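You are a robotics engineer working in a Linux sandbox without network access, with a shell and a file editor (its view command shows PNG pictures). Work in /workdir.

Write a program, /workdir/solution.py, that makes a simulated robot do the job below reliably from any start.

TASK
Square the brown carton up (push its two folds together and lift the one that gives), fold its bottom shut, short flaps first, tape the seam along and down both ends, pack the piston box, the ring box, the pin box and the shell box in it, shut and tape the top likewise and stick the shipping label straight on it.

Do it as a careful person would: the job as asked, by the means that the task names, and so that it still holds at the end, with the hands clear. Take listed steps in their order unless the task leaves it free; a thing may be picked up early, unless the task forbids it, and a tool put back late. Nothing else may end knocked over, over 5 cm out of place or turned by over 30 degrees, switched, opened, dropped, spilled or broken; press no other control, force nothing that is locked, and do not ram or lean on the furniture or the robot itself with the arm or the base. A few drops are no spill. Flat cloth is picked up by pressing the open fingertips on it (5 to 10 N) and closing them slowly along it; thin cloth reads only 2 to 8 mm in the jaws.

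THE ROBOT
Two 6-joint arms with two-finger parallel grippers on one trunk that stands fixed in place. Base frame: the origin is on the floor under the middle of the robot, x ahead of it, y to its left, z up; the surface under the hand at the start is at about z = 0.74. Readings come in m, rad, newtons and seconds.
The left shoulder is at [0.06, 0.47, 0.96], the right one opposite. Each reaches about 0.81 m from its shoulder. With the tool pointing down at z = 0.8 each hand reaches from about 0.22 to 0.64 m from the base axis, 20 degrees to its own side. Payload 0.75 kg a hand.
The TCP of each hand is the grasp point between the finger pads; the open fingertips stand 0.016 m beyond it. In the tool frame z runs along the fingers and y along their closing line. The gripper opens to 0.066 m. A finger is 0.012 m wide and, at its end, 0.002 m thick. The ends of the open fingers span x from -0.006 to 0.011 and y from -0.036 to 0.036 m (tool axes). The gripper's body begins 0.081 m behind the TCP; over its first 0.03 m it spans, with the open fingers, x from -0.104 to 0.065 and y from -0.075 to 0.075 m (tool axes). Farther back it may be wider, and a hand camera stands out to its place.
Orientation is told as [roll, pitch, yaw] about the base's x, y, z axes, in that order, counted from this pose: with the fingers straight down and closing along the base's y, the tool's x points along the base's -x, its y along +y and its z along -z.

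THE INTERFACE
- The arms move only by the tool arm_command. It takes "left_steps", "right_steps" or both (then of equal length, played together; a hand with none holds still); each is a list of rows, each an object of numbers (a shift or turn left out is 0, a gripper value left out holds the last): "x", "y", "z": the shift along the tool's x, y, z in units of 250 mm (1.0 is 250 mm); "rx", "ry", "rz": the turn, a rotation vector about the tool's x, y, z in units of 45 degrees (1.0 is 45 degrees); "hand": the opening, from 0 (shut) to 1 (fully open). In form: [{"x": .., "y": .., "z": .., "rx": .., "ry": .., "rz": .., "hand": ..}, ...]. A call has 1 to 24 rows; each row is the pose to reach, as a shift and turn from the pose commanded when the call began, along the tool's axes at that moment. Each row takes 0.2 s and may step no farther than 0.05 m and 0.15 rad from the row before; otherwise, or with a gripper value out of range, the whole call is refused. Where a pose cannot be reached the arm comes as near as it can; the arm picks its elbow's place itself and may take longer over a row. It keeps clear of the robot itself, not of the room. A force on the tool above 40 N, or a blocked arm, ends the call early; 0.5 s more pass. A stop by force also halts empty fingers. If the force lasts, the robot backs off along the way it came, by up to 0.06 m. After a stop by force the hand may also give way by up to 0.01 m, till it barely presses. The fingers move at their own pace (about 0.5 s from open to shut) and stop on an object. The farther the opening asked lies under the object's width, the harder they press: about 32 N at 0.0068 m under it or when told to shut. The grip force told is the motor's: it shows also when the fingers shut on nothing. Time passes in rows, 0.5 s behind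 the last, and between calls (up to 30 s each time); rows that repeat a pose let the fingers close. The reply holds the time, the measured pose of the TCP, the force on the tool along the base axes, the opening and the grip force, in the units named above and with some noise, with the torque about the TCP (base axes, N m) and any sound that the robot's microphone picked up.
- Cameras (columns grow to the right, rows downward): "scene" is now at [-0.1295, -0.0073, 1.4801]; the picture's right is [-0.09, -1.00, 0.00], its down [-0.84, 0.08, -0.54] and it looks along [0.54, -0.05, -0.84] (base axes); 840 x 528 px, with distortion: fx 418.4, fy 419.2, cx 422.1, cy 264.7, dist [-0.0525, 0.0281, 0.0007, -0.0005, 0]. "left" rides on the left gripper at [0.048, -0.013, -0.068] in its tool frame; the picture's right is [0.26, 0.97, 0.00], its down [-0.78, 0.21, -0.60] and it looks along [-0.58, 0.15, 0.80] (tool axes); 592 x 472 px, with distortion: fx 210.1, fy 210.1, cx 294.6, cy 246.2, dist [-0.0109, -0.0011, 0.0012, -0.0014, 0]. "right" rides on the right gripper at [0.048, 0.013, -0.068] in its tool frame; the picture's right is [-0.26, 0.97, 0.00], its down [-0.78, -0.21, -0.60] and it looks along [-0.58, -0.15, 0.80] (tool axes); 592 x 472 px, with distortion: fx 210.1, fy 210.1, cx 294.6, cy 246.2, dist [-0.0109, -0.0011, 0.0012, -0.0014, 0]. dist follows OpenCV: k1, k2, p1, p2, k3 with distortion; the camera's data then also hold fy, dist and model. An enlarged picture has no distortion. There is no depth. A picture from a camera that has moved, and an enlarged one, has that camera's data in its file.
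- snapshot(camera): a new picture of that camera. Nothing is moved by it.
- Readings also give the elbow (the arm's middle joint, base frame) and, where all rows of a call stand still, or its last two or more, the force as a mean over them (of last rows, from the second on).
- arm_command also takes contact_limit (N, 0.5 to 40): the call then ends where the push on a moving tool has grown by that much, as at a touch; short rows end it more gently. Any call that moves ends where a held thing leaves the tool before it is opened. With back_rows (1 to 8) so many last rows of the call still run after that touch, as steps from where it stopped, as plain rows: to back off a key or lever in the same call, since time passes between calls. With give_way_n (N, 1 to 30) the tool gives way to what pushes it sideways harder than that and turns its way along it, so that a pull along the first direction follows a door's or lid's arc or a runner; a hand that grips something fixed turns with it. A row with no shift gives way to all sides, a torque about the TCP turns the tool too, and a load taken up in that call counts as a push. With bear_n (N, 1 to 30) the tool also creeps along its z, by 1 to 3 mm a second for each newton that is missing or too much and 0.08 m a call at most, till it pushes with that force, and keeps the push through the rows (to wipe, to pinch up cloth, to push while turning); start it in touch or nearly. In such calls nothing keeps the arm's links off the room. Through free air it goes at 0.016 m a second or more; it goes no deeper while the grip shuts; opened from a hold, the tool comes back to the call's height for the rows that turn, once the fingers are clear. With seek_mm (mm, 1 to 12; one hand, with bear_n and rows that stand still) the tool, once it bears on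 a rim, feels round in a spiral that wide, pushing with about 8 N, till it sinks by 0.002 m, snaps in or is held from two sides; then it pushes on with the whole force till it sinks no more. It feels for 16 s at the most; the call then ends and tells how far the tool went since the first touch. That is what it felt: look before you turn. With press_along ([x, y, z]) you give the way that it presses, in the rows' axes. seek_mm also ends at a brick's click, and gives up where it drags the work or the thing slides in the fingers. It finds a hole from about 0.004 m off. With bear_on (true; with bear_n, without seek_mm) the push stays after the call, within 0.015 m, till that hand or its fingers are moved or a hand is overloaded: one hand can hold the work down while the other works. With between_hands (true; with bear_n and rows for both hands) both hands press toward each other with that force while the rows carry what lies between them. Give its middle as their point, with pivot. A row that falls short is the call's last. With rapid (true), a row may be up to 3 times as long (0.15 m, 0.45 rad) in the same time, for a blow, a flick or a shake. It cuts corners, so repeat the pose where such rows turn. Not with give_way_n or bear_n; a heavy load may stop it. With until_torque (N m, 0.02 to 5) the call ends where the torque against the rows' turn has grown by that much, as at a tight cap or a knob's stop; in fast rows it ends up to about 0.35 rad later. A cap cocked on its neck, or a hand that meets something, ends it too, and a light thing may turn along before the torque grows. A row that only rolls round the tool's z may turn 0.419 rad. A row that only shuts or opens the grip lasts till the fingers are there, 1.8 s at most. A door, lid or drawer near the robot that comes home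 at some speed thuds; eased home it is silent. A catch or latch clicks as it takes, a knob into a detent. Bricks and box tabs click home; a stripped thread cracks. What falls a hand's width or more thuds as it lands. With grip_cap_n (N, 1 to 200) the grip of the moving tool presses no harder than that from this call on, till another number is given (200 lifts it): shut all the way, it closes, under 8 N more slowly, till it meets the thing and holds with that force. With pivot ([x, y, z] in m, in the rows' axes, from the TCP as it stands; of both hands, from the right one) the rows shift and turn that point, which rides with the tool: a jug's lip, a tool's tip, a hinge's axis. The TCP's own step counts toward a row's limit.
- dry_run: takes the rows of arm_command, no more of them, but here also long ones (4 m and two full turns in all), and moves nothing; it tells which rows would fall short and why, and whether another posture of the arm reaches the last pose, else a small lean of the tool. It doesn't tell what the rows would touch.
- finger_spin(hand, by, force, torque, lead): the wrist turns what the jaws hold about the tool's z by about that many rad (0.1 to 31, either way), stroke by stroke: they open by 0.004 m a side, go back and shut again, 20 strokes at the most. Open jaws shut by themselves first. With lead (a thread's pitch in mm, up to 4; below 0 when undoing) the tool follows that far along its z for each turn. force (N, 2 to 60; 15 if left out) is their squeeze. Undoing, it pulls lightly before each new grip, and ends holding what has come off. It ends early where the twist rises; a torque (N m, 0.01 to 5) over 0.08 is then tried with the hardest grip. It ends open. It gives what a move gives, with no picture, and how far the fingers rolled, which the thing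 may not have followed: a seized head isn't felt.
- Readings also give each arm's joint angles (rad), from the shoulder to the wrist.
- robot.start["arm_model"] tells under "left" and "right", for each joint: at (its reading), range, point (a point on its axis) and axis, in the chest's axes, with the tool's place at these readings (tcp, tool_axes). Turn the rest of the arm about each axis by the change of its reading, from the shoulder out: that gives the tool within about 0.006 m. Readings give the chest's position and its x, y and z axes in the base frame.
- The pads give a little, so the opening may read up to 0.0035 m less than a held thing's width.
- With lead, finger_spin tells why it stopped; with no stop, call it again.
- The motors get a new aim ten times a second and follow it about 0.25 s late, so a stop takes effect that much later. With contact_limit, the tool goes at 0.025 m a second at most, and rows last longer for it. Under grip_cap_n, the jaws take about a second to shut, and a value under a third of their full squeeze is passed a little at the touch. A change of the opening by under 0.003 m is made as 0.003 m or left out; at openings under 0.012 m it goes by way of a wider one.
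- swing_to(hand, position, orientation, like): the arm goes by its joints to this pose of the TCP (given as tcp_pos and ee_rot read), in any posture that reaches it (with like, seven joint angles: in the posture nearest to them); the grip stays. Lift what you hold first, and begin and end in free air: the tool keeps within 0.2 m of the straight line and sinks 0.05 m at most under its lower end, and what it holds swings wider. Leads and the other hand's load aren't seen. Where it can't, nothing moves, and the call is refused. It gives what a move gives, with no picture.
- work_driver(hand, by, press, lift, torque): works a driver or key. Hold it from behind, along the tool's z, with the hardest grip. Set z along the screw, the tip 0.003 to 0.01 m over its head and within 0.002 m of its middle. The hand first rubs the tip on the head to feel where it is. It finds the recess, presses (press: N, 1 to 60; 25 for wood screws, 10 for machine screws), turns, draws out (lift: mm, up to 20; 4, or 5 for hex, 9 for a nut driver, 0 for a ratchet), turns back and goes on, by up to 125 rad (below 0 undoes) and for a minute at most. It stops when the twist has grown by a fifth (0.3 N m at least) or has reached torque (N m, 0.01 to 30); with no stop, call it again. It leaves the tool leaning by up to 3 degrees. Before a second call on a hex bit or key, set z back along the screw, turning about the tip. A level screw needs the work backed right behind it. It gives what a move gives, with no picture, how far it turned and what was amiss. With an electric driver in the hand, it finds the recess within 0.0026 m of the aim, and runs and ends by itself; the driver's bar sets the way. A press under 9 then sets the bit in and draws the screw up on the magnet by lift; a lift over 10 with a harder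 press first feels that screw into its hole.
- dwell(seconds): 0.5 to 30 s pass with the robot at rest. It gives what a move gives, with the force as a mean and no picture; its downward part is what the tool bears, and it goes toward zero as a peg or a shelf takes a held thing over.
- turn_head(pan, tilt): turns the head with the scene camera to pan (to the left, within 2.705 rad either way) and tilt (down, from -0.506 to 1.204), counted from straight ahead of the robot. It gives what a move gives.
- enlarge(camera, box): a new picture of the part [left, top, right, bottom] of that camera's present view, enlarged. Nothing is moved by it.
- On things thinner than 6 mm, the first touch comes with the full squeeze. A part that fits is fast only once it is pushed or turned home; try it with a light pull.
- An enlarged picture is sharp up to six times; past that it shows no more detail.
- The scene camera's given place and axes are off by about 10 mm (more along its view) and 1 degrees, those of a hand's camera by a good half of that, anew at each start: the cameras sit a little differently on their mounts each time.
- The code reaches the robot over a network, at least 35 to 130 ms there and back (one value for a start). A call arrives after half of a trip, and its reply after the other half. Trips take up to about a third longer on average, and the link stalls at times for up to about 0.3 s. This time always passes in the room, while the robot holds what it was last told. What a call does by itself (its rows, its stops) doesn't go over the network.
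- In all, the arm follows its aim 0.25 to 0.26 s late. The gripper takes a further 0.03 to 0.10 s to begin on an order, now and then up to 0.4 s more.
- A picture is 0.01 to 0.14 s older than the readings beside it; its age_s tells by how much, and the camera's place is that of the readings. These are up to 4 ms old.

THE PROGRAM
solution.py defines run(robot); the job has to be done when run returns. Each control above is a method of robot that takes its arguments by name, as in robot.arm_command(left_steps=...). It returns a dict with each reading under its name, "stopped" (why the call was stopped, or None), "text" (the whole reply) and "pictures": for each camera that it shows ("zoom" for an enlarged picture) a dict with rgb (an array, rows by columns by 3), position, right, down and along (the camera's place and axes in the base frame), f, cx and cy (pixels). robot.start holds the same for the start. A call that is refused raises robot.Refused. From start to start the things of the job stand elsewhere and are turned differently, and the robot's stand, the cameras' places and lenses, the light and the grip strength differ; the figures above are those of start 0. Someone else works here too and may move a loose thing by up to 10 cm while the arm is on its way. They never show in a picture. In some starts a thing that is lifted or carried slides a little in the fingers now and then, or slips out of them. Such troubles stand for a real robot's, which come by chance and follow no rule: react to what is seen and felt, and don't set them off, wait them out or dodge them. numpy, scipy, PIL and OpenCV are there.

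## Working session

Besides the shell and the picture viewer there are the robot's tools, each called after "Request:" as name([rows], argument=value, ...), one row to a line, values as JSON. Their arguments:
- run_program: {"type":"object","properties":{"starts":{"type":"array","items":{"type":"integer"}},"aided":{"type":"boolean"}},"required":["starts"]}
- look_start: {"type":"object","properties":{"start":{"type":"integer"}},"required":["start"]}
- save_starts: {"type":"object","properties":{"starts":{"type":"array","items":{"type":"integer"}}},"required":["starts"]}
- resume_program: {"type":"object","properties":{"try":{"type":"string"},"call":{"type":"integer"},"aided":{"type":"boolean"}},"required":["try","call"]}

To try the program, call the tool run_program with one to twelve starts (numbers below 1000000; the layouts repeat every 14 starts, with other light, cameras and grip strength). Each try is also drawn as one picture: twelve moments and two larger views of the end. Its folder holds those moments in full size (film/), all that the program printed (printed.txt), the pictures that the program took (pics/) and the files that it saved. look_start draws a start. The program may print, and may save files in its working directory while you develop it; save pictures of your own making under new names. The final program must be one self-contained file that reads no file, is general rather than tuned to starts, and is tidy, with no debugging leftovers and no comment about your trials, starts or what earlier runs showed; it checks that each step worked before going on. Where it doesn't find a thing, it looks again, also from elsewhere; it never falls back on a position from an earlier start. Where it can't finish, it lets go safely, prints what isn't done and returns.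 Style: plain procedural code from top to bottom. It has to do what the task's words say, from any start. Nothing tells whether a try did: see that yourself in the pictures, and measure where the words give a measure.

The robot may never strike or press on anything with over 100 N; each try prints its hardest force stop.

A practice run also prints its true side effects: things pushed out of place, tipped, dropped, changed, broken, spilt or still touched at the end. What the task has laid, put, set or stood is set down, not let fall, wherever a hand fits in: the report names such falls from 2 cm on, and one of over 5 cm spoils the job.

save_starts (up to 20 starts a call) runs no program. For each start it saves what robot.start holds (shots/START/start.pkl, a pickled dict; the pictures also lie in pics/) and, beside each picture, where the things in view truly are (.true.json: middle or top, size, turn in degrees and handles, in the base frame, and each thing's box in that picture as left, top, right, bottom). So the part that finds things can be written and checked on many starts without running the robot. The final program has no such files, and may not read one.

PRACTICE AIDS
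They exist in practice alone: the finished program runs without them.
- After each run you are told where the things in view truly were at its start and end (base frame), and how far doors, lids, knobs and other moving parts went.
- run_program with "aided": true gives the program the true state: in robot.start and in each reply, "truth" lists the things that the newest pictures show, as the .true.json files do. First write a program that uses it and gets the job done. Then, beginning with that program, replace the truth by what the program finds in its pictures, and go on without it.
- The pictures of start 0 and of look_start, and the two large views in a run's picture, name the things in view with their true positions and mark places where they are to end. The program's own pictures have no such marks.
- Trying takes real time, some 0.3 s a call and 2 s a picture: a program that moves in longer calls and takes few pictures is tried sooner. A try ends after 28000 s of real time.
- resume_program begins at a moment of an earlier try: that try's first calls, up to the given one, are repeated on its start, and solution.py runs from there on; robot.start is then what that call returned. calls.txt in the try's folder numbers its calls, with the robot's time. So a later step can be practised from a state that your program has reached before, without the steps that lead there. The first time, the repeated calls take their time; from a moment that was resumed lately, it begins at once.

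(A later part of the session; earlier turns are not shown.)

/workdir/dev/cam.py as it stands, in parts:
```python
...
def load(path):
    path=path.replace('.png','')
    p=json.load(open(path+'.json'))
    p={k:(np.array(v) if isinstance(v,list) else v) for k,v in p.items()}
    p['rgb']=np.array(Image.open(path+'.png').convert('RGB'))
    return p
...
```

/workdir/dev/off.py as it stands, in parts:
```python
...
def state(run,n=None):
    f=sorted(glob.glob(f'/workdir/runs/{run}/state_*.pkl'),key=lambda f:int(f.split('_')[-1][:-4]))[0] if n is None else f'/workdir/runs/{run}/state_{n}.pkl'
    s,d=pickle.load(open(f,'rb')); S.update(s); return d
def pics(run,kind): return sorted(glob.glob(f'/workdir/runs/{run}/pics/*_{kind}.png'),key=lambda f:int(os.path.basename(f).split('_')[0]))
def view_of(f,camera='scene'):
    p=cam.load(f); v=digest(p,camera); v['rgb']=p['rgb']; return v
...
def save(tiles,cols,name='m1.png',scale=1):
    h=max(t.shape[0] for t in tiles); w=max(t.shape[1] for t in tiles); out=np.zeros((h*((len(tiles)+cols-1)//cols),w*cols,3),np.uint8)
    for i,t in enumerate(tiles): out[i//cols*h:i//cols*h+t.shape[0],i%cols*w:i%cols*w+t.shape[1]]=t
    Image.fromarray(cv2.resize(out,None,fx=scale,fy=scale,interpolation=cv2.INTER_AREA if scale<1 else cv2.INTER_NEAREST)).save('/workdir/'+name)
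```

```bash
cd /workdir && cat dev/hooks.py dev/off.py dev/x.sh dev/last.sh dev/h1.py
```

```text
# ======== development hooks
import pickle, os, sys, time
np.set_printoptions(precision=3, suppress=True, linewidth=200)
DEV = {'n': 0, 'truth': {}, 'seen': [], 'pics': 0}
KNOWN = {'clock', 'chest position', 'chest axes', 'head pan, tilt'} | {h + '_' + k for h in HANDS for k in ('tcp_pos', 'ee_rot', 'wrist_force', 'wrist_torque', 'opening', 'grasp_force', 'joint angles', 'elbow')}
_call = call
def call(name, **args):
    r = _call(name, **args); DEV['n'] += 1
    if 'truth' in r:
        DEV['seen'] = [t['name'] for t in r['truth']]; DEV['truth'].update({t['name']: t for t in r['truth']})
    with open('log.pkl', 'ab') as f:
        pickle.dump((DEV['n'], name, args, {k: v for k, v in r.items() if k != 'pictures'}, {k: S[k] for k in ('aim', 'q', 'offset', 'mount', 'load')}), f)
    who = next((f.name for f in __import__('traceback').extract_stack()[-2::-1] if f.name not in ('play', 'move', 'swing', 'goto', 'grip', 'park', 'call')), '')
    if r.get('stopped'): print('  #%d %s STOPPED: %s' % (DEV['n'], who, r['stopped'][:110]))
    extra = [l for l in r['text'].split('\n') if l.split(':')[0] not in KNOWN and 'allow a turn' not in l and l != 'taken' and 'of its own' not in l and not l.startswith('stop') and 'mean force' not in l]
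    if extra: print('  #%d %s: %s' % (DEV['n'], who, ' | '.join(extra)[:230]))
    return r
def mark(tag=''):
    keep = {k: ({a: b for a, b in v.items() if a != 'pictures'} if k == 'now' else v) for k, v in S.items() if k != 'robot'}
    pickle.dump((keep, DEV), open('state_%d.pkl' % DEV['n'], 'wb')); print('MARK', DEV['n'], tag, 't=%.0f' % S['now']['clock'])
def resume(robot, run, n):
    s, d = pickle.load(open('/workdir/runs/%s/state_%d.pkl' % (run, n), 'rb')); S.update(s); DEV.update(d); S['robot'] = robot
    if 'clock' in robot.start: S['now'] = robot.start
def show(*hands, tag=''):
    for hand in hands or HANDS:
        M = measured(hand); A = S['aim'][hand]; r = S['now']
        print('#%d %s %s' % (DEV['n'], tag, hand[0]), M[:3, 3], 'lag', np.round((A[:3, 3] - M[:3, 3]) * 1000).astype(int), np.round(np.degrees(M[:3, :3] @ turn_between(M, A))).astype(int), 'F', np.round(r[hand + '_wrist_force']).astype(int), 'o %.1f' % (r[hand + '_opening'] * 1000), 'BRANCH' if np.abs(joints(hand) - S['q'][hand]).max() > 0.5 else '')
def angles(tag=''):
    out = ['%s=%.0f' % (''.join(w[0] for w in n.split()[2:]), DEV['truth'][n]['now']) for n in DEV['seen'] if abs(DEV['truth'][n].get('now', 0)) > 1.5]
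    c = DEV['truth'].get('brown carton', {})
    print('#%d %s' % (DEV['n'], tag), ' '.join(sorted(out)), c.get('centre'), c.get('yaw'), c.get('tilt'))
def snap(point=None, radius=0.2, tag=''):
    look() if point is None else look_closely(np.array(point, float), radius); angles(tag)
import sys,glob,time,pickle,os; sys.path.insert(0,'/workdir/dev')
import cam
from PIL import Image
for f in sorted(glob.glob('/workdir/src/*.py')): exec(compile(open(f).read(),f,'exec'))
np.set_printoptions(precision=3, suppress=True, linewidth=200)
def state(run,n=None):
    f=sorted(glob.glob(f'/workdir/runs/{run}/state_*.pkl'),key=lambda f:int(f.split('_')[-1][:-4]))[0] if n is None else f'/workdir/runs/{run}/state_{n}.pkl'
    s,d=pickle.load(open(f,'rb')); S.update(s); return d
def pics(run,kind): return sorted(glob.glob(f'/workdir/runs/{run}/pics/*_{kind}.png'),key=lambda f:int(os.path.basename(f).split('_')[0]))
def view_of(f,camera='scene'):
    p=cam.load(f); v=digest(p,camera); v['rgb']=p['rgb']; return v
def overlay(v,parts,col=(255,0,255),im=None):
    im=v['rgb'].copy() if im is None else im
    for part in parts: cv2.polylines(im,[cv2.convexHull(np.clip(pixels(v,part),-5000,5000).round().astype(np.int32))],True,col,1)
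    return im
def classes(v):
    im=np.full(v['rgb'].shape,128,np.uint8)
    for k,c in dict(mat=(60,110,100),dark=(0,0,0),white=(255,255,255),brown=(170,120,70),orange=(255,128,0),yellow=(255,255,0),red=(255,0,0),blue=(0,0,255),green=(0,255,0)).items(): im[v[k]]=c
    return im
def save(tiles,cols,name='m1.png',scale=1):
    h=max(t.shape[0] for t in tiles); w=max(t.shape[1] for t in tiles); out=np.zeros((h*((len(tiles)+cols-1)//cols),w*cols,3),np.uint8)
    for i,t in enumerate(tiles): out[i//cols*h:i//cols*h+t.shape[0],i%cols*w:i%cols*w+t.shape[1]]=t
    Image.fromarray(cv2.resize(out,None,fx=scale,fy=scale,interpolation=cv2.INTER_AREA if scale<1 else cv2.INTER_NEAREST)).save('/workdir/'+name)
#!/bin/bash
# x.sh exp.py : solution.py = src + hooks + experiment
cd /workdir; cat src/*.py dev/hooks.py "$@" > solution.py; python3 -m py_compile solution.py
#!/bin/bash
# last.sh pattern n cols scale : montage of last n matching pictures of newest run
d=$(ls -d /workdir/runs/* | tail -1); cd $d/pics; /workdir/dev/mont.py /workdir/m1.png $3 $4 $(ls *.png | grep -E "$1" | sort -n | tail -$2); echo $d

def on_face(B, c, n, u, tilt):
    R = rot(u, tilt) @ axes(n, y=u)
    corner = vec(0.009 if R[:, 0] @ n > 0 else -0.006, 0, TIP)
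    reach = (R @ corner) @ n
    return B @ pose(np.array(c) - R[:, 2] * TIP - np.array(n) * (reach - TIP * (R[:, 2] @ n)), R)
def ends(C, gap, z, tilt):
    return {h: on_face(C, (SIDE[h] * (0.1085 + gap), 0, z), vec(-SIDE[h], 0, 0), vec(0, -SIDE[h], 0), tilt) for h in HANDS}
def long_flap(C, hand, H, a, r, elev, x=0.0, roll=0):
    s = -SIDE[hand]; a = np.radians(a); t = 0.008
    p = vec(x, s * (0.075 - r * np.sin(a) + t * np.cos(a)), H + r * np.cos(a) + t * np.sin(a))
    z = vec(0, -s * np.cos(np.radians(elev)), -np.sin(np.radians(elev)))
    return C @ at_tip(p, axes(z, x=(0, 0, -1)) @ rot('z', roll))
def straddle(C, hand, u, z, tilt=10, lean=6):
    s = SIDE[hand]
    R = rot('x', lean) @ rot('y', s * tilt) @ axes((0, 0, -1), x=(0, -1, 0))
    return C @ at_tip((s * (0.105 + u), 0.005, z), R)
ROLLER = vec(0.235, -0.0335, 0)
def hold(b): return pose((0.038, 0, 0.002), rot('y', -b) @ rot('z', 180) @ DOWN)
HOLD = hold(62)
def gun_at(C, x, z, phi, y=0):
    gx = vec(np.cos(np.radians(phi)), 0, np.sin(np.radians(phi))); gz = vec(0, -1, 0)
    R = np.c_[gx, np.cross(gz, gx), gz]
    return C @ pose(vec(x, y, z) - R @ ROLLER, R) @ HOLD
def gun_truth(C):
    t = S['truth']['red tape gun']; c = apply(inv(C), t['centre']); d = c - apply(inv(C), t['handles'][0])
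    print('   gun centre', c, 'phi %.0f side %.0f' % (np.degrees(np.arctan2(d[2], d[0])) % 360 - 10.3, np.degrees(np.arcsin(d[1] / np.linalg.norm(d)))), [n for n in S['seen'] if 'tape' in n])
def presser(C, x, y, z, elev=27):
    return C @ at_tip((x, y, z + 0.0055), axes((0, -np.cos(np.radians(elev)), -np.sin(np.radians(elev))), x=(0, 0, 1)))

from scipy.optimize import least_squares
def carton_now():
    t = S['truth']['brown carton']
    return pose((t['centre'][0], t['centre'][1], TABLE), rot('z', t['yaw'])) @ pose((0.003, 0.0768, 0))
def true_gun(prior):
    t = S['truth']['red tape gun']
    def P(v): return prior @ pose(v[:3], Rotation.from_rotvec(v[3:]).as_matrix())
    def res(v):
        G = P(v); y = np.radians(t['yaw'])
        return np.r_[(G[:3, 3] - t['handles'][0]) / 3e-4, (apply(G, (0.0934, 0.017, 0)) - t['centre']) / 3e-4,
                     (np.degrees(np.arccos(G[2, 2])) - t.get('tilt', 0)) / 0.3, (G[1, 0] * np.cos(y) - G[0, 0] * np.sin(y)) / 0.004, v[3:] / 0.1]
    return P(least_squares(res, np.zeros(6)).x)
def gun_report(tag='', update=True):
    global HOLD
    M = measured('right'); G = true_gun(M @ inv(HOLD)); HOLD = S['HOLD'] = inv(G) @ M if update else HOLD
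    C = carton_now(); g = inv(C) @ G; r = S['now']
    F = C[:3, :3].T @ r['right_wrist_force']
    print('#%d %s roller' % (S['n'], tag), np.round(apply(g, ROLLER) * 1000).astype(int), 'phi %.0f side %.0f twist %.0f' % (np.degrees(np.arctan2(g[2, 0], g[0, 0])) % 360, np.degrees(np.arcsin(g[1, 0])), np.degrees(np.arcsin(g[1, 1]))),
          'F', np.round(F).astype(int), 'C', C[:2, 3], S['truth']['brown carton']['yaw'], 'j6 %.1f' % np.degrees(S['q']['right'] - solve('right', M, np.sign(S['q']['right'][4])))[5], [S['truth'].get('brown carton %s flap' % n, {}).get('now') for n in FLAPS])
FLAPS = ('front bottom', 'back bottom')

def rolling(C, x, z, phi, normal, force):
    n = vec(np.cos(np.radians(normal)), 0, np.sin(np.radians(normal)))
    p = vec(x, 0, z) + 0.012 * n
    G = gun_at(C, p[0], p[2], phi) @ inv(HOLD)
    F = -force * C[:3, :3] @ n; grasp = apply(G, HOLD[:3, 3]); roller = apply(G, ROLLER)
    m = G[:3, 2] @ (np.cross(roller - grasp, -F) + np.cross(apply(G, (0.11, 0.01, 0)) - grasp, (0, 0, -4.7)))
    pry = -np.sign(m) * 9 * max(0, abs(m) - 0.45)
    T = G @ pose(HOLD[:3, 3], rot('z', pry) @ HOLD[:3, :3])
    return pressing('right', T, F, roller)
```

```bash
cd /workdir && for r in 006 007 013 015 017 019 027 030 031 033; do echo "=== $r"; sed -n '/^def run(/,$p' runs/${r}_start6/solution.py; done
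```

```text
=== 006
def run(robot):
    begin(robot)
    call('turn_head', pan=0.0, tilt=0.85)
    RL = rot('x', -45) @ DOWN
    RR = rot('x', 45) @ rot('z', 90) @ DOWN
    x = 0.415
    swing('left', at_tip((x, 0.16, 0.86), RL)); grip('left', 0)
    swing('right', at_tip((x, -0.24, 0.86), RR))
    move({'left': at_tip((x, 0.15, 0.76), RL), 'right': at_tip((x, -0.23, 0.76), RR)})
    zl, zr = 0.734, 0.745
    move({'left': at_tip((x, 0.15, zl), RL), 'right': at_tip((x, -0.23, zr), RR)}, 0.04); show('left'); show('right')
    move({'left': at_tip((x, 0.135, zl), RL), 'right': at_tip((x, -0.218, zr), RR)}, 0.04); show('left'); show('right')
    zoom((x, 0.15, 0.75), 0.08); zoom((x, -0.23, 0.75), 0.08); zoom((x, -0.04, 0.8), 0.3); angles()
    mark()
    for d, h in ((0.01, 0), (0.018, 0.01), (0.018, 0.02), (0.02, 0.03), (0.022, 0.04)):
        move({'left': at_tip((x, 0.135 - d, zl), RL), 'right': at_tip((x, -0.218 + d, zr + h), RR)}, 0.03); show('left'); show('right')
        angles((h, d))
        if S['truth']['brown carton left wall']['now'] > 8: break
    zoom((x, -0.04, 0.8), 0.3)
=== 007
def run(robot):
    begin(robot, ('006_start6', 11))
    RL = rot('x', -45) @ DOWN
    RR = rot('x', 45) @ rot('z', 90) @ DOWN
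    x = 0.415
    zl, zr = 0.734, 0.745
    for d, h in ((0.01, 0), (0.018, 0.01), (0.018, 0.02), (0.02, 0.03), (0.022, 0.04)):
        move({'left': at_tip((x, 0.135 - d, zl), RL), 'right': at_tip((x, -0.218 + d, zr + h), RR)}, 0.03)
    for a, r, yl in ((30, 0.135, 0.125), (45, 0.14, 0.135), (60, 0.14, 0.14), (75, 0.14, 0.14), (90, 0.14, 0.14), (105, 0.14, 0.14)):
        move({'left': at_tip((x+0.008, yl, 0.739), RL), 'right': at_tip((x, -0.07 - r * np.cos(np.radians(a)), 0.745 + r * np.sin(np.radians(a))), RR)}, 0.05); show('left'); show('right')
        zoom((x, -0.0, 0.82), 0.3); angles(a)
    mark()
    move({'right': shifted(S['aim']['right'], (0, -0.12, 0.0))}, 0.05)
    zoom((x, -0.0, 0.82), 0.3); angles()
    call('dwell', seconds=10); angles()
=== 013
def run(robot):
    begin(robot, ('008_start6', 32))
    move({'right': [arc(147, 0.135)]}, 0.05); angles()
    move({'right': [arc(120, 0.14), arc(100, 0.14), arc(80, 0.15), arc(65, 0.18)]}, 0.1); picture(); angles(); print(walls())
    c = S['truth']['brown carton']; B = pose((c['centre'][0], c['centre'][1], 0.818), rot('z', c['yaw'] + 90))
    def both(B, gap, tilt):
        return {'left': on_face(B, (0, 0.1085 + gap, 0), vec(0, -1, 0), vec(1, 0, 0), tilt), 'right': on_face(B, (0, -0.1085 - gap, 0), vec(0, 1, 0), vec(-1, 0, 0), tilt)}
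    g = both(B, 0.03, 40)
    swing('left', shifted(g['left'], (0, 0, 0.06))); grip('left', 0.06); grip('right', 0.06)
    move(g); print(joints('left'), joints('right'))
    move(both(B, -0.008, 40), 0.04); show('left'); show('right'); picture(); angles()
    path = {'left': [], 'right': []}
    for t in np.linspace(0, 1, 10)[1:]:
        a = 90 * t
        h = 0.128 * np.sin(np.radians(a)) + 0.0785 * np.cos(np.radians(a)) + 0.015 * min(1, 4 * t)
        Bt = pose(B[:3, 3] * (1 - t) + t * vec(0.38, 0, 0), rot('z', (c['yaw'] + 90) * (1 - t)) @ rot('y', a)); Bt[2, 3] = 0.74 + h
        for k, T in both(Bt, -0.008, 40 - 55 * t).items(): path[k].append(T)
    move(path, 0.08, turn=0.4); show('left'); show('right'); picture(); angles(); print(walls())
    Bt[2, 3] = 0.867
    move(both(Bt, -0.008, -15), 0.04); move(both(Bt, 0.03, -15), 0.05); picture(); angles(); print(walls())
    mark()
    def flap(s, a, r, tilt):
        p = vec(0.388, s * (0.105 - r * np.sin(np.radians(a)) + 0.0045 * np.cos(np.radians(a))), 0.914 + r * np.cos(np.radians(a)) + 0.0045 * np.sin(np.radians(a)))
        return at_tip(p, rot('x', -s * tilt) @ rot('y', -10) @ DOWN)
    move({h: shifted(S['aim'][h], (0, -SIDE[h] * 0.02, 0.1)) for h in HANDS})
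    for h in HANDS: swing(h, flap(-SIDE[h], -25, 0.07, 40)); grip(h, 0)
    for way in ([(0, 0.062, 40), (30, 0.06, 35), (60, 0.055, 30), (90, 0.05, 22)], [(120, 0.045, 15), (146, 0.045, 10)], [(120, 0.045, 15), (90, 0.05, 20), (40, 0.08, 30)]):
        move({h: [flap(-SIDE[h], *w) for w in way] for h in HANDS}, 0.06); show('left'); show('right'); picture(); angles()
    mark()
=== 015
def run(robot):
    begin(robot, ('013_start6', 58))
    C = true_frame()
    move({h: shifted(S['aim'][h], (0, -SIDE[h] * 0.1, 0.06)) for h in HANDS})
    G = pose((0.35, -0.02, TABLE), rot('z', -40))
    way = [ends(C, 0.03, 0.22, 65), ends(C, 0.03, 0.125, 40), ends(C, -0.006, 0.125, 40)] + [ends(blend(C, G, t), -0.006, 0.125, 40) for t in np.linspace(0, 1, 7)[1:]] + [ends(G, 0.03, 0.125, 40), ends(G, 0.03, 0.24, 70)]
    P = {h: [w[h] for w in way] for h in HANDS}
    for h in HANDS: grip(h, 0.06); goto(h, P[h])
    move({h: P[h][1] for h in HANDS})
    move({h: P[h][2:-2] for h in HANDS}, 0.05); show('left'); show('right')
    move({h: P[h][-2:] for h in HANDS}, 0.1)
    for h in HANDS: park(h)
    C = true_frame(); angles(); mark()
    H = 0.177; EL = {'left': 35, 'right': 55}; RO = {'left': 180, 'right': 0}
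    for h in HANDS:
        P[h] = [long_flap(C, h, H, a, 0.06, EL[h], 0, RO[h]) for a in (-30, 0, 15, 30, 45, 60, 75, 90)]
        grip(h, 0); goto(h, [shifted(P[h][0], (0, 0, 0.08))] + P[h])
    move({h: P[h][0] for h in HANDS})
    for a, b in ((1, 4), (4, 6), (6, 8)):
        move({h: P[h][a:b] for h in HANDS}, 0.05); show('left'); show('right'); picture(); angles()
    mark()
=== 017
def run(robot):
    begin(robot, ('015_start6', 78))
    C = true_frame(); H = 0.174
    way = [(-0.017, H + 0.07), (-0.017, H + 0.015), (-0.014, H - 0.036), (0.0, H - 0.036)]
    P = {h: [straddle(C, h, *w) for w in way] for h in HANDS}
    for h in HANDS: grip(h, 0.066); goto(h, P[h])
    move({h: P[h][1:3] for h in HANDS}, 0.05); show('left'); show('right'); picture(); angles()
    for w in (0.04, 0.024, 0.018, 0.015):
        move({h: [straddle(C, h, 0.009 - w / 2, H - 0.036)] * 4 for h in HANDS}, 0.05, {h: w for h in HANDS}); show('left'); show('right'); picture(); angles()
    move({h: [P[h][2]] * 3 for h in HANDS}, 0.03, {h: 0.066 for h in HANDS})
    move({h: P[h][0] for h in HANDS}, 0.08); picture(); angles()
    for h in HANDS: park(h)
    C = true_frame(); angles(); mark()
    H = 0.177; EL = {'left': 35, 'right': 55}; RO = {'left': 180, 'right': 0}
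    for h in HANDS:
        P[h] = [long_flap(C, h, H, a, 0.06, EL[h], 0, RO[h]) for a in (-20, 0, 15, 30, 45, 60, 75, 90)]
        grip(h, 0); goto(h, [shifted(P[h][0], (0, -SIDE[h] * 0.04, 0.04))] + P[h])
    move({h: P[h][0] for h in HANDS})
    for a, b in ((1, 4), (4, 6), (6, 8)):
        move({h: P[h][a:b] for h in HANDS}, 0.05); show('left'); show('right'); picture(); angles()
    mark()
=== 019
def run(robot):
    begin(robot, ('017_start6', 107))
    C = true_frame(); P = {}
    H = 0.177; EL = {'left': 35, 'right': 55}; RO = {'left': 180, 'right': 0}; X = {'left': -0.02, 'right': 0.0}
    for h in HANDS:
        P[h] = [long_flap(C, h, H, a, 0.06 - a / 9000, EL[h], X[h], RO[h]) for a in (-20, 0, 15, 30, 45, 60, 75, 86)]
        grip(h, 0); goto(h, [shifted(P[h][0], (0, -SIDE[h] * 0.04, 0.04))] + P[h])
    move({h: P[h][0] for h in HANDS}); show('left'); show('right')
    move({h: P[h][1:] for h in HANDS}, 0.05); show('left'); show('right'); picture(); angles()
    move({'left': [presser(C, -0.02, -0.012, H + 0.010), presser(C, -0.02, -0.012, H + 0.001)]}, 0.03); show('left'); picture(); angles()
    move({'right': shifted(S['aim']['right'], (0, -0.04, 0.08))}, 0.1); picture(); angles()
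    C = true_frame(); S['C'] = C; zoom(apply(C, (0, 0, H)), 0.16); picture('left')
    G = pose((0.34, -0.469, 0.769), rot('z', 10)); T = G @ pose((0.038, 0, 0.002), rot('y', -30) @ DOWN)
    grip('right', 0.045); park('right'); up = solve('right', shifted(T, (0.02, 0, 0.3)), 1); swing('right', np.r_[PARKED, up[3:]]); swing('right', up)
    low = solve('right', shifted(T, (0, 0, 0.025)), -1); swing('right', low); move({'right': T}, 0.04); show('right')
    grip('right', 0); S['load']['right'] = (0.48, apply(inv(HOLD), (0.11, 0, 0)))
    move({'right': shifted(T, (0, 0, 0.025))}, 0.05); swing('right', up); show('right')
    swing('right', solve('right', gun_at(C, 0.2, 0.22, 245), 1)); show('right'); picture(); gun_truth(C); angles()
    mark()
    def step(way, v=0.04):
        move({'right': [gun_at(C, *w) for w in way]}, v, turn=0.3); show('right', way[-1]); zoom(apply(C, (0.05, 0, H)), 0.16); gun_truth(C); angles()
    step([(0.15, 0.125, 235), (0.125, 0.125, 235)])
    step([(0.114, 0.125, 235)])
    step([(0.114, 0.17, 240)])
    step([(0.113, 0.18, 245), (0.108, 0.188, 250), (0.10, 0.189, 255), (0.07, 0.189, 258)])
    step([(0.03, 0.189, 250)])
    picture('left'); mark()
=== 027
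def run(robot):
    global HOLD
    begin(robot, ('019_start6', 137)); S['load'] = {h: (0, np.zeros(3)) for h in HANDS}; HOLD = hold(30)
    picture(); C = carton_now(); H = 0.177; X = 0.1085
    move({'left': [presser(C, -0.02, -0.018, H + 0.003), presser(C, -0.02, -0.016, H - 0.04)]}, 0.03); show('left')
    t = S['truth']['red tape gun']; G = pose(t['handles'][0], rot('z', t['yaw'] + 12))
    E = pose((0.245, -0.0335, -0.029))
    arc = [G @ E @ pose(R=rot('y', a)) @ inv(E) @ hold(a) for a in np.linspace(0, 30, 4)]
    over = shifted(arc[0], (0, 0, 0.15))
    goto({'right': [over] + arc}, {'right': 0.066})
    move({'right': arc[0]}, 0.06)
    grip('right', 0); S['load']['right'] = (0.3, np.zeros(3))
    move({'right': arc[1:]}, 0.08)
    S['load']['right'] = (0.48, apply(inv(HOLD), (0.11, 0, 0)))
    move({'right': pose((0.45, -0.42, 1.1), arc[-1][:3, :3])}); picture(); gun_report()
    swing({'right': [np.r_[S['q']['right'][:5], 0.2], solve('right', gun_at(C, 0.19, 0.2, 250), 1)]}, 0.15); picture(); gun_report(); print(inv(HOLD))
    move({'right': gun_at(C, 0.15, H - 0.06, 210)}, 0.1); gun_report()
    move({'right': gun_at(C, 0.135, H - 0.06, 210)}, 0.1); gun_report()
    mark()
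    def go(x, z, phi, normal, force, speed=0.04):
        move({'right': rolling(C, x, z, phi, normal, force)}, speed); gun_report('%d %d %d %d %dN' % (x * 1000, z * 1000, phi, normal, force), False)
    for z in (0.06, 0.04, 0.02, 0, -0.012, -0.024): go(X, H - z, 210, 0, 5.5)
    go(0.097, H + 0.002, 240, 90, 2); go(0.097, H + 0.002, 265, 90, 7)
    for x in (0.08, 0.06): go(x, H + 0.002, 270, 90, 7)
    zoom((0.42, -0.08, 0.9), 0.15); mark()
    if apply(inv(C) @ true_gun(measured('right') @ inv(HOLD)), ROLLER)[0] > 0.08: return
    move({'left': [presser(C, -0.02, -0.016, H + 0.02), presser(C, -0.02, 0.05, H + 0.02), presser(C, -0.02, 0.05, H - 0.035)]}, 0.06); gun_report('left back', False)
    for x in (0.02, -0.02, -0.06, -0.095): go(x, H + 0.002, 275, 90, 7)
    zoom((0.35, -0.02, 0.9), 0.17); mark()
    go(-0.1, H + 0.002, 300, 90, 3); go(-X - 0.012, H + 0.002, 320, 135, 0); go(-X - 0.003, H - 0.006, 320, 180, 0)
    for z in (0.006, 0.02, 0.04, 0.06): go(-X, H - z, 322, 180, 5.5)
    zoom((0.33, 0.0, 0.9), 0.17); mark()
=== 030
def run(robot):
    global HOLD
    begin(robot, ('029_start6', 178)); HOLD = S['HOLD']
    picture(); H = 0.177; X = 0.1085; C = carton_now()
    def go(x, z, phi, normal, force, speed=0.04):
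        move({'right': rolling(C, x, z, phi, normal, force)}, speed); gun_report('%d %d %d %d %dN' % (x * 1000, z * 1000, phi, normal, force), False)
    move({'left': presser(C, -0.02, 0.048, H - 0.06)}, 0.05); show('left'); angles()
    C = C @ pose((0, -0.004, 0))
    for f in (2, 3, 4, 5, 6): go(-X, H - 0.01, 325, 180, f)
    for z in (0.02, 0.03, 0.04, 0.05, 0.06, 0.07): go(-X, H - z, 325, 180, 6)
    show('left'); angles(); mark()
    go(-X - 0.01, H - 0.07, 325, 180, 0)
    for d in (0.02, 0.035, 0.05, 0.065, 0.08, 0.095): go(-X - d, H - 0.05, 310, 180, 0)
    go(-X - 0.05, H + 0.04, 290, 180, 0, 0.1); go(0.1, H + 0.1, 275, 180, 0, 0.1)
    move({'left': presser(C, -0.02, 0.05, H + 0.06)}); gun_report('', False)
    zoom((0.3, -0.03, 0.9), 0.17); mark()
=== 031
def run(robot):
    global HOLD
    begin(robot, ('030_start6', 191)); HOLD = S['HOLD']
    picture(); H = 0.177; X = 0.1085; C = carton_now()
    def go(x, z, phi, normal, force, speed=0.04):
        move({'right': rolling(C, x, z, phi, normal, force)}, speed); gun_report('%d %d %d %d %dN' % (x * 1000, z * 1000, phi, normal, force), False)
    go(-X, H - 0.05, 325, 180, 2)
    for phi in (318, 310, 302, 294, 286): go(-X - 0.002, H - 0.045, phi, 180, 1.5)
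    zoom((0.3, -0.03, 0.9), 0.17)
    for z in (-0.03, -0.01, 0.01, 0.03, 0.05, 0.07): go(-X - 0.012, H + z, 290, 180, 0)
    go(0.1, H + 0.1, 275, 180, 0, 0.1)
    move({'left': presser(C, -0.02, 0.05, H + 0.06)}); gun_report('', False)
    zoom((0.3, -0.03, 0.9), 0.17); mark()
=== 033
def run(robot):
    global HOLD
    begin(robot, ('031_start6', 208)); HOLD = S['HOLD']
    picture(); C = carton_now()
    park('left')
    G = pose((0.342, -0.458, 0.769), rot('z', 17)); E = pose((0.245, -0.0335, -0.029))
    arc = [G @ E @ pose(R=rot('y', a)) @ inv(E) @ hold(a) for a in np.linspace(0, 44, 5)]
    q = solve('right', pose((0.45, -0.42, 1.1), arc[-1][:3, :3]), 1)
    swing({'right': [np.r_[q[:5], 0.2], q]}, 0.15)
    move({'right': shifted(arc[-1], (0, 0, 0.02))}); S['load']['right'] = (0.2, np.zeros(3))
    move({'right': arc[::-1]}, 0.06); show('right'); picture(); print(S['truth']['red tape gun'])
    S['load']['right'] = (0, np.zeros(3)); grip('right', 0.066); move({'right': shifted(arc[0], (0, 0, 0.15))}); park('right'); picture(); print(S['truth']['red tape gun']); mark()
    C = carton_now()
    yaw0 = S['truth']['brown carton']['yaw']; c0 = C[:2, 3]; c1 = vec(0.36, -0.08); cm = vec(0.35, -0.05)
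    def keys(way):
        K = [(c0, yaw0, 0.127, 0, 40, 0.025), (c0, yaw0, 0.127, 0, 40, -0.01), (c0, yaw0, 0.145, 0, 40, -0.01), (cm, -53, 0.165, 0, 35, -0.01)]
        K += [(cm, -53, 0.175, way * r, 35 * np.cos(np.radians(r)), -0.01) for r in range(15, 181, 15)]
        K += [(c1, -40, 0.075, way * 180, -40, -0.01), (c1, -40, 0.052, way * 180, -40, -0.01), (c1, -40, 0.052, way * 180, -40, 0.025)]
        out = []
        for a, b in zip(K, K[1:]):
            n = 4 if abs(a[1] - b[1]) > 5 else 1
            out += [[x + (y - x) * k / n for x, y in zip(a, b)] for k in range(n)]
        return [gripping(pose((*c, TABLE + z), rot('z', yaw)), r, t, g) for c, yaw, z, r, t, g in out + [K[-1]]]
    best = None
    for way in (1, -1):
        plan = {}
        for h in HANDS:
            opts = [[k[h] @ pose(R=rot('z', flip)) for k in keys(way)] for flip in (0, 180)]
            rooms = [best_posture(h, p)[1] for p in opts]; plan[h] = (max(rooms), opts[int(np.argmax(rooms))]); print(way, h, rooms)
        if best is None or min(plan[h][0] for h in HANDS) > min(best[h][0] for h in HANDS): best = plan
    P = {h: best[h][1] for h in HANDS}
    goto({h: [shifted(P[h][0], (0, 0, 0.1))] + P[h] for h in HANDS}, {h: 0.06 for h in HANDS})
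    move({h: P[h][0] for h in HANDS}); move({h: P[h][1] for h in HANDS}, 0.04); show('left'); show('right'); picture(); angles()
    move({h: P[h][2:12] for h in HANDS}, 0.1); show('left'); show('right'); picture(); angles()
    move({h: P[h][12:-2] for h in HANDS}, 0.1); show('left'); show('right'); picture(); angles()
    move({h: P[h][-2:] for h in HANDS}, 0.04); picture(); angles()
    move({h: shifted(P[h][-1], (0, 0, 0.2)) for h in HANDS}); park(*HANDS); picture(); angles(); mark()
```

```bash
cd /workdir && cat dev/layouts.py dev/mock.py dev/cam.py; ls; ls shots | head -30; cat start0/pics/000_scene.true.json 2>/dev/null | head -c 3000
```

```text
import json,glob,pickle,numpy as np,cv2,os
def truth(s):
    d={}
    for f in glob.glob(f'/workdir/shots/{s}/pics/*.true.json'):
        T=json.load(open(f)); T=T if isinstance(T,list) else T['things']
        d.update({t['name']:t for t in T})
    if 'brown carton' not in d:
        t=d['brown carton inside']; a=np.radians(t['yaw']); d['brown carton']=dict(centre=[round(t['top'][0]-.045*np.sin(a),3),round(t['top'][1]+.045*np.cos(a),3),.742],yaw=t['yaw'])
    return d
if __name__=='__main__':
    tiles=[]
    for s in range(14):
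        d=truth(s); im=np.full((260,480,3),255,np.uint8); k=360
        def px(p): return np.c_[(0.6-p[:,1])*k,(0.85-p[:,0])*k].round().astype(np.int32)
        def rect(c,yaw,x0,x1,y0,y1,col,w=-1):
            a=np.radians(yaw); R=np.array([[np.cos(a),-np.sin(a)],[np.sin(a),np.cos(a)]]); P=px(np.array([[x0,y0],[x1,y0],[x1,y1],[x0,y1]])@R.T+c[:2])
            cv2.fillPoly(im,[P],col) if w<0 else cv2.polylines(im,[P],True,col,w)
        for y in np.arange(-.6,.61,.1): cv2.polylines(im,[px(np.array([[.1,y],[.85,y]]))],False,(225,225,225) if abs(y)>.01 else (150,150,150))
        for x in np.arange(.2,.81,.1): cv2.polylines(im,[px(np.array([[x,-.8],[x,.6]]))],False,(225,225,225))
        c=d['brown carton']; rect(c['centre'],c['yaw'],-.105,.255,-.127,.127,(200,160,110))
        rect(np.array([.34,-.08]),-38,-.105,.105,-.075,.075,(0,0,0),1); rect(np.array([.34,-.08]),-38,.12,.3,-.03,.03,(255,120,0),1)
        for n,col in (('piston',(0,0,255)),('ring',(255,0,0)),('pin',(0,150,0)),('shell',(230,200,0))):
            t=d.get(n+' box')
            if t: rect(t['centre'],t['yaw'],-t['size'][0]/2,t['size'][0]/2,-t['size'][1]/2,t['size'][1]/2,col)
        t=d.get('shipping label')
        if t: rect(t['centre'],t['yaw'],-.06,.06,-.033,.085,(60,60,60)); rect(t['centre'],t['yaw'],-.038,.038,-.057,.057,(255,0,255),1)
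        g=d.get('red tape gun')
        if g: rect(g['handles'][0],g['yaw'],-.06,.247,-.01,.01,(255,0,0)); rect(g['handles'][0],g['yaw'],.07,.18,-.03,.08,(255,120,0))
        cv2.putText(im,str(s),(5,20),0,.7,(0,0,0),2); im[-1]=0; im[:,-1]=0; tiles.append(im)
        print(s,c['centre'][:2],c['yaw'],'label',t and (t['centre'][:2],t['yaw']),'gun',g and g['handles'][0][:2])
    tiles.append(np.zeros_like(im))
    cv2.imwrite('/workdir/m1.png',np.vstack([np.hstack(tiles[i:i+3]) for i in range(0,15,3)])[...,::-1])
#!/usr/bin/env python3
"""mock.py : run solution.py on an ideal kinematic robot (resume state + frozen truth) to catch reach errors"""
import sys, os, pickle, numpy as np
os.makedirs('/tmp/mock', exist_ok=True); os.chdir('/tmp/mock')
if os.path.exists('log.pkl'): os.remove('log.pkl')
G = {}; exec(compile(open('/workdir/solution.py').read(), 'solution.py', 'exec'), G); globals().update({k: v for k, v in G.items() if not k.startswith('__')})
for n in ('show', 'angles', 'zoom', 'hzoom', 'trace', 'mark'): G[n] = lambda *a, **k: None
class Mock:
    class Refused(Exception): pass
    start = {}
    q = None
    def init(s):
        if s.q is None:
            s.q = {h: joints(h) for h in HANDS}; s.T = dict(SENT0); s.r = dict(S['now']); s.n = 0; s.rows = 0
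    def reply(s):
        r = dict(s.r); r['stopped'] = None; r['text'] = ''; r.pop('truth', None); s.n += 1
        for h in HANDS:
            r[h + '_tcp_pos'] = s.T[h][:3, 3]; r[h + '_ee_rot'] = Rotation.from_matrix(s.T[h][:3, :3] @ DOWN).as_euler('xyz'); r[h + '_joint angles'] = np.insert(s.q[h], 2, 0)
        return r
    def arm_command(s, **a):
        s.init()
        for h in HANDS:
            if h + '_steps' not in a: continue
            T0 = s.T[h]; bad = None
            for i, w in enumerate(a[h + '_steps']):
                T = T0 @ pose(vec(*[w.get(k, 0) for k in 'xyz']) * .25, Rotation.from_rotvec(vec(*[w.get('r' + k, 0) for k in 'xyz']) * np.pi / 4).as_matrix())
                if np.linalg.norm(T[:3, 3] - s.T[h][:3, 3]) > .05 or np.linalg.norm(turn_between(s.T[h], T)) > .15: bad = 'row too long'
                q = solve(h, T, 1); s.T[h] = T
                if q is not None: q = min([np.unwrap([s.q[h], solve(h, T, k)], axis=0)[1] for k in (1, -1)], key=lambda c: np.abs(c - s.q[h]).sum())
                if q is None: bad = 'out of reach %.3f' % np.linalg.norm(T[:3, 3] - T[:3, 2] * HAND_LENGTH - shoulder(h)); continue
                q = np.unwrap([s.q[h], q], axis=0)[1]
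                if np.any(q < JOINT_RANGE[:, 0]) or np.any(q > JOINT_RANGE[:, 1]): bad = 'limit %s' % np.degrees(q).round()
                elif np.abs(q - s.q[h]).max() > .5: bad = 'fast %s' % np.degrees(q).round()
                s.q[h] = q
            if bad:
                import traceback; print('  !!', h, bad, [f.lineno for f in traceback.extract_stack() if f.filename == 'solution.py'])
        return s.reply()
    def swing_to(s, hand, position, orientation, like):
        s.init(); s.q[hand] = np.delete(like, 2); s.T[hand] = forward(hand, s.q[hand]); return s.reply()
    def snapshot(s, camera): return {'pictures': {camera: None}, 'text': ''}
    def __getattr__(s, n): return lambda **a: (s.init(), s.reply())[1]
b0 = G['begin']
def b1(*a):
    global SENT0
    b0(*a); SENT0 = dict(S['sent'])
G['begin'] = b1
m = Mock(); G['run'](m); print('mock ok, calls', m.n)
import json,numpy as np,cv2
from PIL import Image
def load(path):
    path=path.replace('.png','')
    p=json.load(open(path+'.json'))
    p={k:(np.array(v) if isinstance(v,list) else v) for k,v in p.items()}
    p['rgb']=np.array(Image.open(path+'.png').convert('RGB'))
    return p
def KD(p):
    return np.array([[p['f'],0,p['cx']],[0,p.get('fy',p['f']),p['cy']],[0,0,1.]]),np.array(p.get('dist',np.zeros(5)),float)
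def RC(p):
    R=np.c_[p['right'],p['down'],p['along']];u,_,vt=np.linalg.svd(R);return u@vt
def proj(p,P):
    K,D=KD(p);P=np.asarray(P,float);c=(P.reshape(-1,3)-p['position'])@RC(p)
    x=c[:,0]/c[:,2];y=c[:,1]/c[:,2];r2=x*x+y*y;k=1+D[0]*r2+D[1]*r2*r2
    xd=x*k+2*D[2]*x*y+D[3]*(r2+2*x*x);yd=y*k+D[2]*(r2+2*y*y)+2*D[3]*x*y
    return np.c_[K[0,0]*xd+K[0,2],K[1,1]*yd+K[1,2]].reshape(P.shape[:-1]+(2,))
def ray(p,uv):
    K,D=KD(p);q=cv2.undistortPoints(np.array(uv,float).reshape(-1,1,2),K,D).reshape(-1,2)
    d=np.c_[q,np.ones(len(q))]@RC(p).T;return d/np.linalg.norm(d,axis=1)[:,None]
def onz(p,uv,z):
    d=ray(p,uv);return p['position']+d*((z-p['position'][2])/d[:,2])[:,None]
def ortho(p,z,x0,x1,y0,y1,res=0.0005,grid=0.02):
    X,Y=np.meshgrid(np.arange(x1,x0,-res),np.arange(y1,y0,-res),indexing='ij')
    uv=proj(p,np.dstack([X,Y,np.full_like(X,z)])).astype(np.float32)
    im=cv2.remap(p['rgb'],uv[...,0],uv[...,1],cv2.INTER_CUBIC)
    if grid:
        for x in np.arange(np.ceil(x0/grid)*grid,x1,grid):
            r=int((x1-x)/res);im[r:r+1,::3]=(255,255,0);cv2.putText(im,'%.2f'%x,(0,r),0,0.35,(255,255,0))
        for y in np.arange(np.ceil(y0/grid)*grid,y1,grid):
            c=int((y1-y)/res);im[::3,c:c+1]=(255,255,0);cv2.putText(im,'%.2f'%y,(c,10),0,0.35,(255,255,0))
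    return im
import pickle
def log(run):
    f=open(f'/workdir/runs/{run}/log.pkl','rb');L={}
    while True:
        try: e=pickle.load(f);L[e[0]]=e
        except EOFError: return L
def reading(L,n):
    while 'clock' not in L[n][3]: n-=1
    return L[n][3]
__pycache__
dev
m1.png
m2.png
pics
runs
shots
solution.py
src
start0
0
1
10
11
12
13
2
3
4
5
6
7
8
9
```

```bash
cd /workdir && python3 dev/layouts.py; ls shots/6/pics; python3 -c "
import json
T=json.load(open('shots/6/pics/000_scene.true.json'))
T=T if isinstance(T,list) else T['things']
for t in T: print({k:v for k,v in t.items() if k!='box'})
"; ls runs
```

```text
0 [np.float64(0.443), np.float64(-0.022)] -109.0 label ([0.722, -0.371], -67.0) gun None
1 [0.426, -0.011] -74.0 label ([0.625, -0.335], -85.0) gun [0.34, -0.469]
2 [0.452, -0.059] -87.0 label ([0.696, -0.315], -117.0) gun None
3 [0.331, -0.148] -105.0 label ([0.586, -0.512], -116.0) gun [0.24, -0.669]
4 [np.float64(0.428), np.float64(-0.101)] -78.0 label ([0.711, -0.368], -115.0) gun None
5 [0.355, -0.126] -3.0 label ([0.649, -0.426], -104.0) gun [0.34, -0.569]
6 [0.415, 0.035] -90.0 label ([0.615, -0.31], -90.0) gun None
7 [0.416, 0.003] -96.0 label ([0.714, -0.285], -88.0) gun [0.34, -0.469]
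8 [0.416, -0.106] -83.0 label ([0.611, -0.372], -108.0) gun [0.34, -0.569]
9 [0.449, 0.121] -97.0 label ([0.717, -0.242], -63.0) gun [0.34, -0.419]
10 [0.404, 0.024] -71.0 label ([0.639, -0.248], -109.0) gun None
11 [0.443, 0.142] -83.0 label ([0.686, -0.21], -91.0) gun [0.39, -0.369]
12 [0.461, 0.123] -72.0 label ([0.672, -0.2], -76.0) gun None
13 [0.415, 0.085] -90.0 label ([0.615, -0.26], -90.0) gun [0.34, -0.419]
000_left.json
000_left.png
000_left.true.json
000_right.json
000_right.png
000_right.true.json
000_scene.json
000_scene.png
000_scene.true.json
{'name': 'brown carton', 'centre': [0.415, 0.035, 0.742], 'size': [0.21, 0.101, 0.004], 'yaw': -90.0, 'tilt': 0, 'foot_top_z': [0.74, 0.743]}
{'name': 'piston box', 'centre': [0.56, 0.275, 0.766], 'size': [0.054, 0.054, 0.052], 'yaw': -33.0, 'tilt': 0, 'foot_top_z': [0.74, 0.792]}
{'name': 'brown carton inside', 'top': [0.37, 0.035, 0.818], 'size': [0.198, 0.138], 'yaw': -90.0}
{'name': 'ring box', 'centre': [0.335, 0.339, 0.75], 'size': [0.056, 0.056, 0.02], 'yaw': -177.0, 'tilt': 0, 'foot_top_z': [0.74, 0.76]}
{'name': 'pin box', 'centre': [0.611, 0.187, 0.752], 'size': [0.056, 0.028, 0.024], 'yaw': -18.0, 'tilt': 0, 'foot_top_z': [0.74, 0.764]}
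{'name': 'shell box', 'centre': [0.448, 0.37, 0.754], 'size': [0.05, 0.04, 0.028], 'yaw': -120.0, 'tilt': 0, 'foot_top_z': [0.74, 0.768]}
{'name': 'shipping label', 'centre': [0.615, -0.31, 0.815], 'size': [0.076, 0.114, 0.0], 'yaw': -90.0, 'tilt': 0, 'foot_top_z': [0.814, 0.816]}
{'name': 'brown carton back bottom flap', 'centre': [0.326, -0.115, 0.751], 'handles': [[0.296, -0.149, 0.751]], 'moves': 'turns', 'axis': [0.0, -1.0, 0.0], 'pivot': [0.364, -0.115, 0.751], 'now': 0.0, 'shut_open': [90.0, 0.0]}
{'name': 'brown carton back wall', 'centre': [0.415, -0.115, 0.751], 'moves': 'turns', 'axis': [-1.0, 0.0, 0.0], 'pivot': [0.415, -0.22, 0.749], 'now': 178.0, 'shut_open': [90.0, 0.0]}
{'name': 'brown carton front bottom flap', 'centre': [0.326, 0.035, 0.742], 'handles': [[0.296, 0.069, 0.742]], 'moves': 'turns', 'axis': [0.0, 1.0, 0.0], 'pivot': [0.364, 0.035, 0.742], 'now': 0.0, 'shut_open': [90.0, 0.0]}
{'name': 'brown carton left bottom flap', 'centre': [0.33, 0.065, 0.748], 'handles': [[0.3, 0.041, 0.749]], 'moves': 'turns', 'axis': [0.0, -1.0, 0.03], 'pivot': [0.368, 0.065, 0.748], 'now': 0.0, 'shut_open': [90.0, 0.0]}
{'name': 'brown carton left wall', 'centre': [0.415, 0.065, 0.748], 'moves': 'turns', 'axis': [-1.0, 0.0, 0.0], 'pivot': [0.415, -0.01, 0.749], 'now': 2.0, 'shut_open': [90.0, 0.0]}
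{'name': 'brown carton back top flap', 'centre': [0.504, -0.115, 0.751], 'handles': [[0.534, -0.115, 0.751]], 'moves': 'turns', 'axis': [0.0, 1.0, 0.0], 'pivot': [0.466, -0.115, 0.751], 'now': 0.0, 'shut_open': [90.0, 0.0]}
{'name': 'brown carton front top flap', 'centre': [0.504, 0.035, 0.742], 'handles': [[0.534, 0.035, 0.742]], 'moves': 'turns', 'axis': [0.0, -1.0, 0.0], 'pivot': [0.466, 0.035, 0.742], 'now': 0.0, 'shut_open': [90.0, 0.0]}
{'name': 'brown carton left top flap', 'centre': [0.5, 0.065, 0.748], 'handles': [[0.53, 0.065, 0.748]], 'moves': 'turns', 'axis': [0.0, 1.0, -0.03], 'pivot': [0.462, 0.065, 0.748], 'now': 0.0, 'shut_open': [90.0, 0.0]}
{'name': 'label feeder', 'centre': [0.641, -0.31, 0.777], 'size': [0.12, 0.118, 0.075], 'yaw': -90.0, 'tilt': 0, 'foot_top_z': [0.74, 0.815]}
002_start6
003_start6
004_start6
005_start6
006_start6
007_start6
008_start6
009_start6
010_start6
011_start6
012_start6
013_start6
014_start6
015_start6
016_start6
017_start6
018_start3
018_start6
019_start6
020_start6
021_start6
022_start6
023_start6
024_start6
025_start6
026_start6
027_start6
028_start6
029_start6
030_start6
031_start6
032_start3
032_start6
032_start9
033_start6
034_start5
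034_start6
034_start9
035_start6
036_start11
036_start3
036_start5
036_start6
```

View /workdir/m1.png

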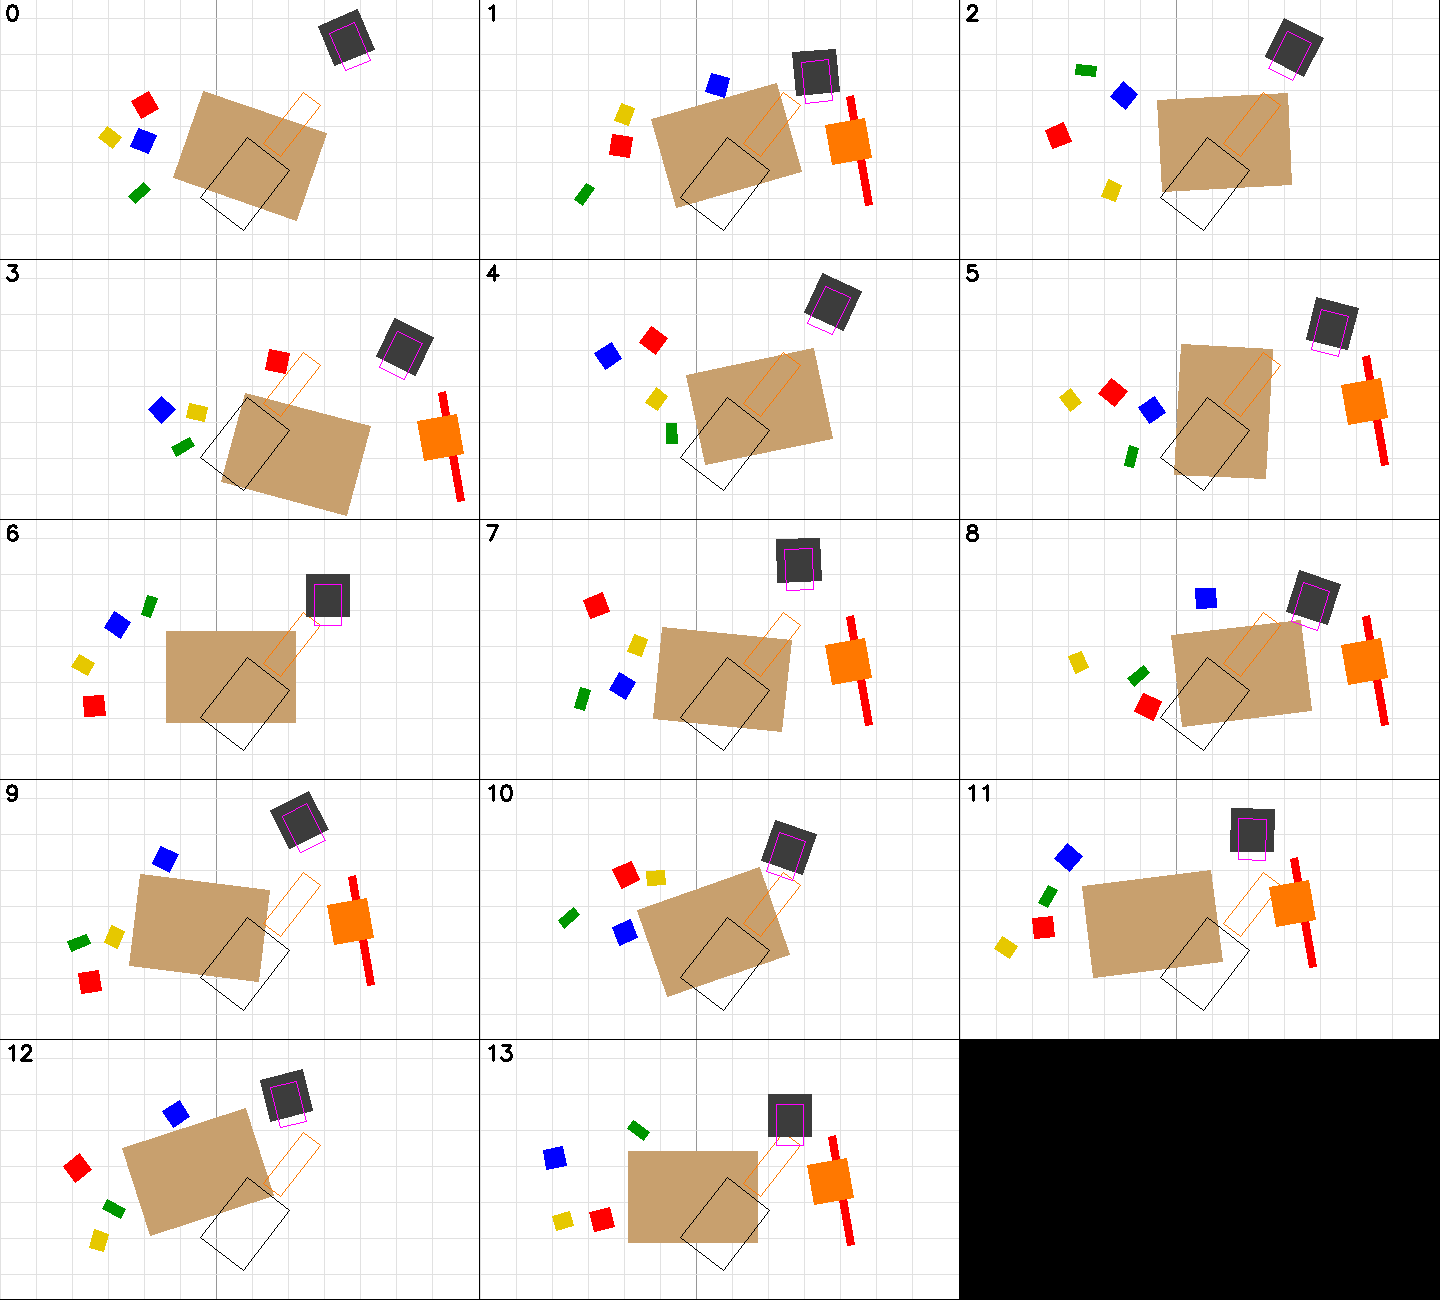

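```bash
cd /workdir && ls runs/036_start11/pics | tail -12; ls runs/033_start6/pics runs/027_start6/pics | head -60 | tr '\n' ' '; cat > /tmp/t.py <<'E'
exec(open('/workdir/dev/off.py').read())
state('036_start11'); a=view_of(pics('036_start11','scene')[-1])['rgb']
z=[view_of(f)['rgb'] for f in pics('036_start11','zoom')[-2:]]
b=cam.load(pics('027_start6','scene')[3])['rgb']
save([a,b,z[0],z[1]],2,scale=0.9)
E
python3 /tmp/t.py
```

```text
111_zoom.json
111_zoom.png
112_zoom.json
112_zoom.png
113_zoom.json
113_zoom.png
114_scene.json
114_scene.png
115_zoom.json
115_zoom.png
116_zoom.json
116_zoom.png
runs/027_start6/pics: 172_scene.json 172_scene.png 173_scene.json 173_scene.png 182_scene.json 182_scene.png 185_scene.json 185_scene.png 199_zoom.json 199_zoom.png 206_zoom.json 206_zoom.png  runs/033_start6/pics: 257_zoom.json 257_zoom.png 258_scene.json 258_scene.png 265_scene.json 265_scene.png 269_scene.json 269_scene.png 276_scene.json 276_scene.png 278_scene.json 278_scene.png 281_scene.json 281_scene.png 283_scene.json 283_scene.png 286_scene.json 286_scene.png 
```

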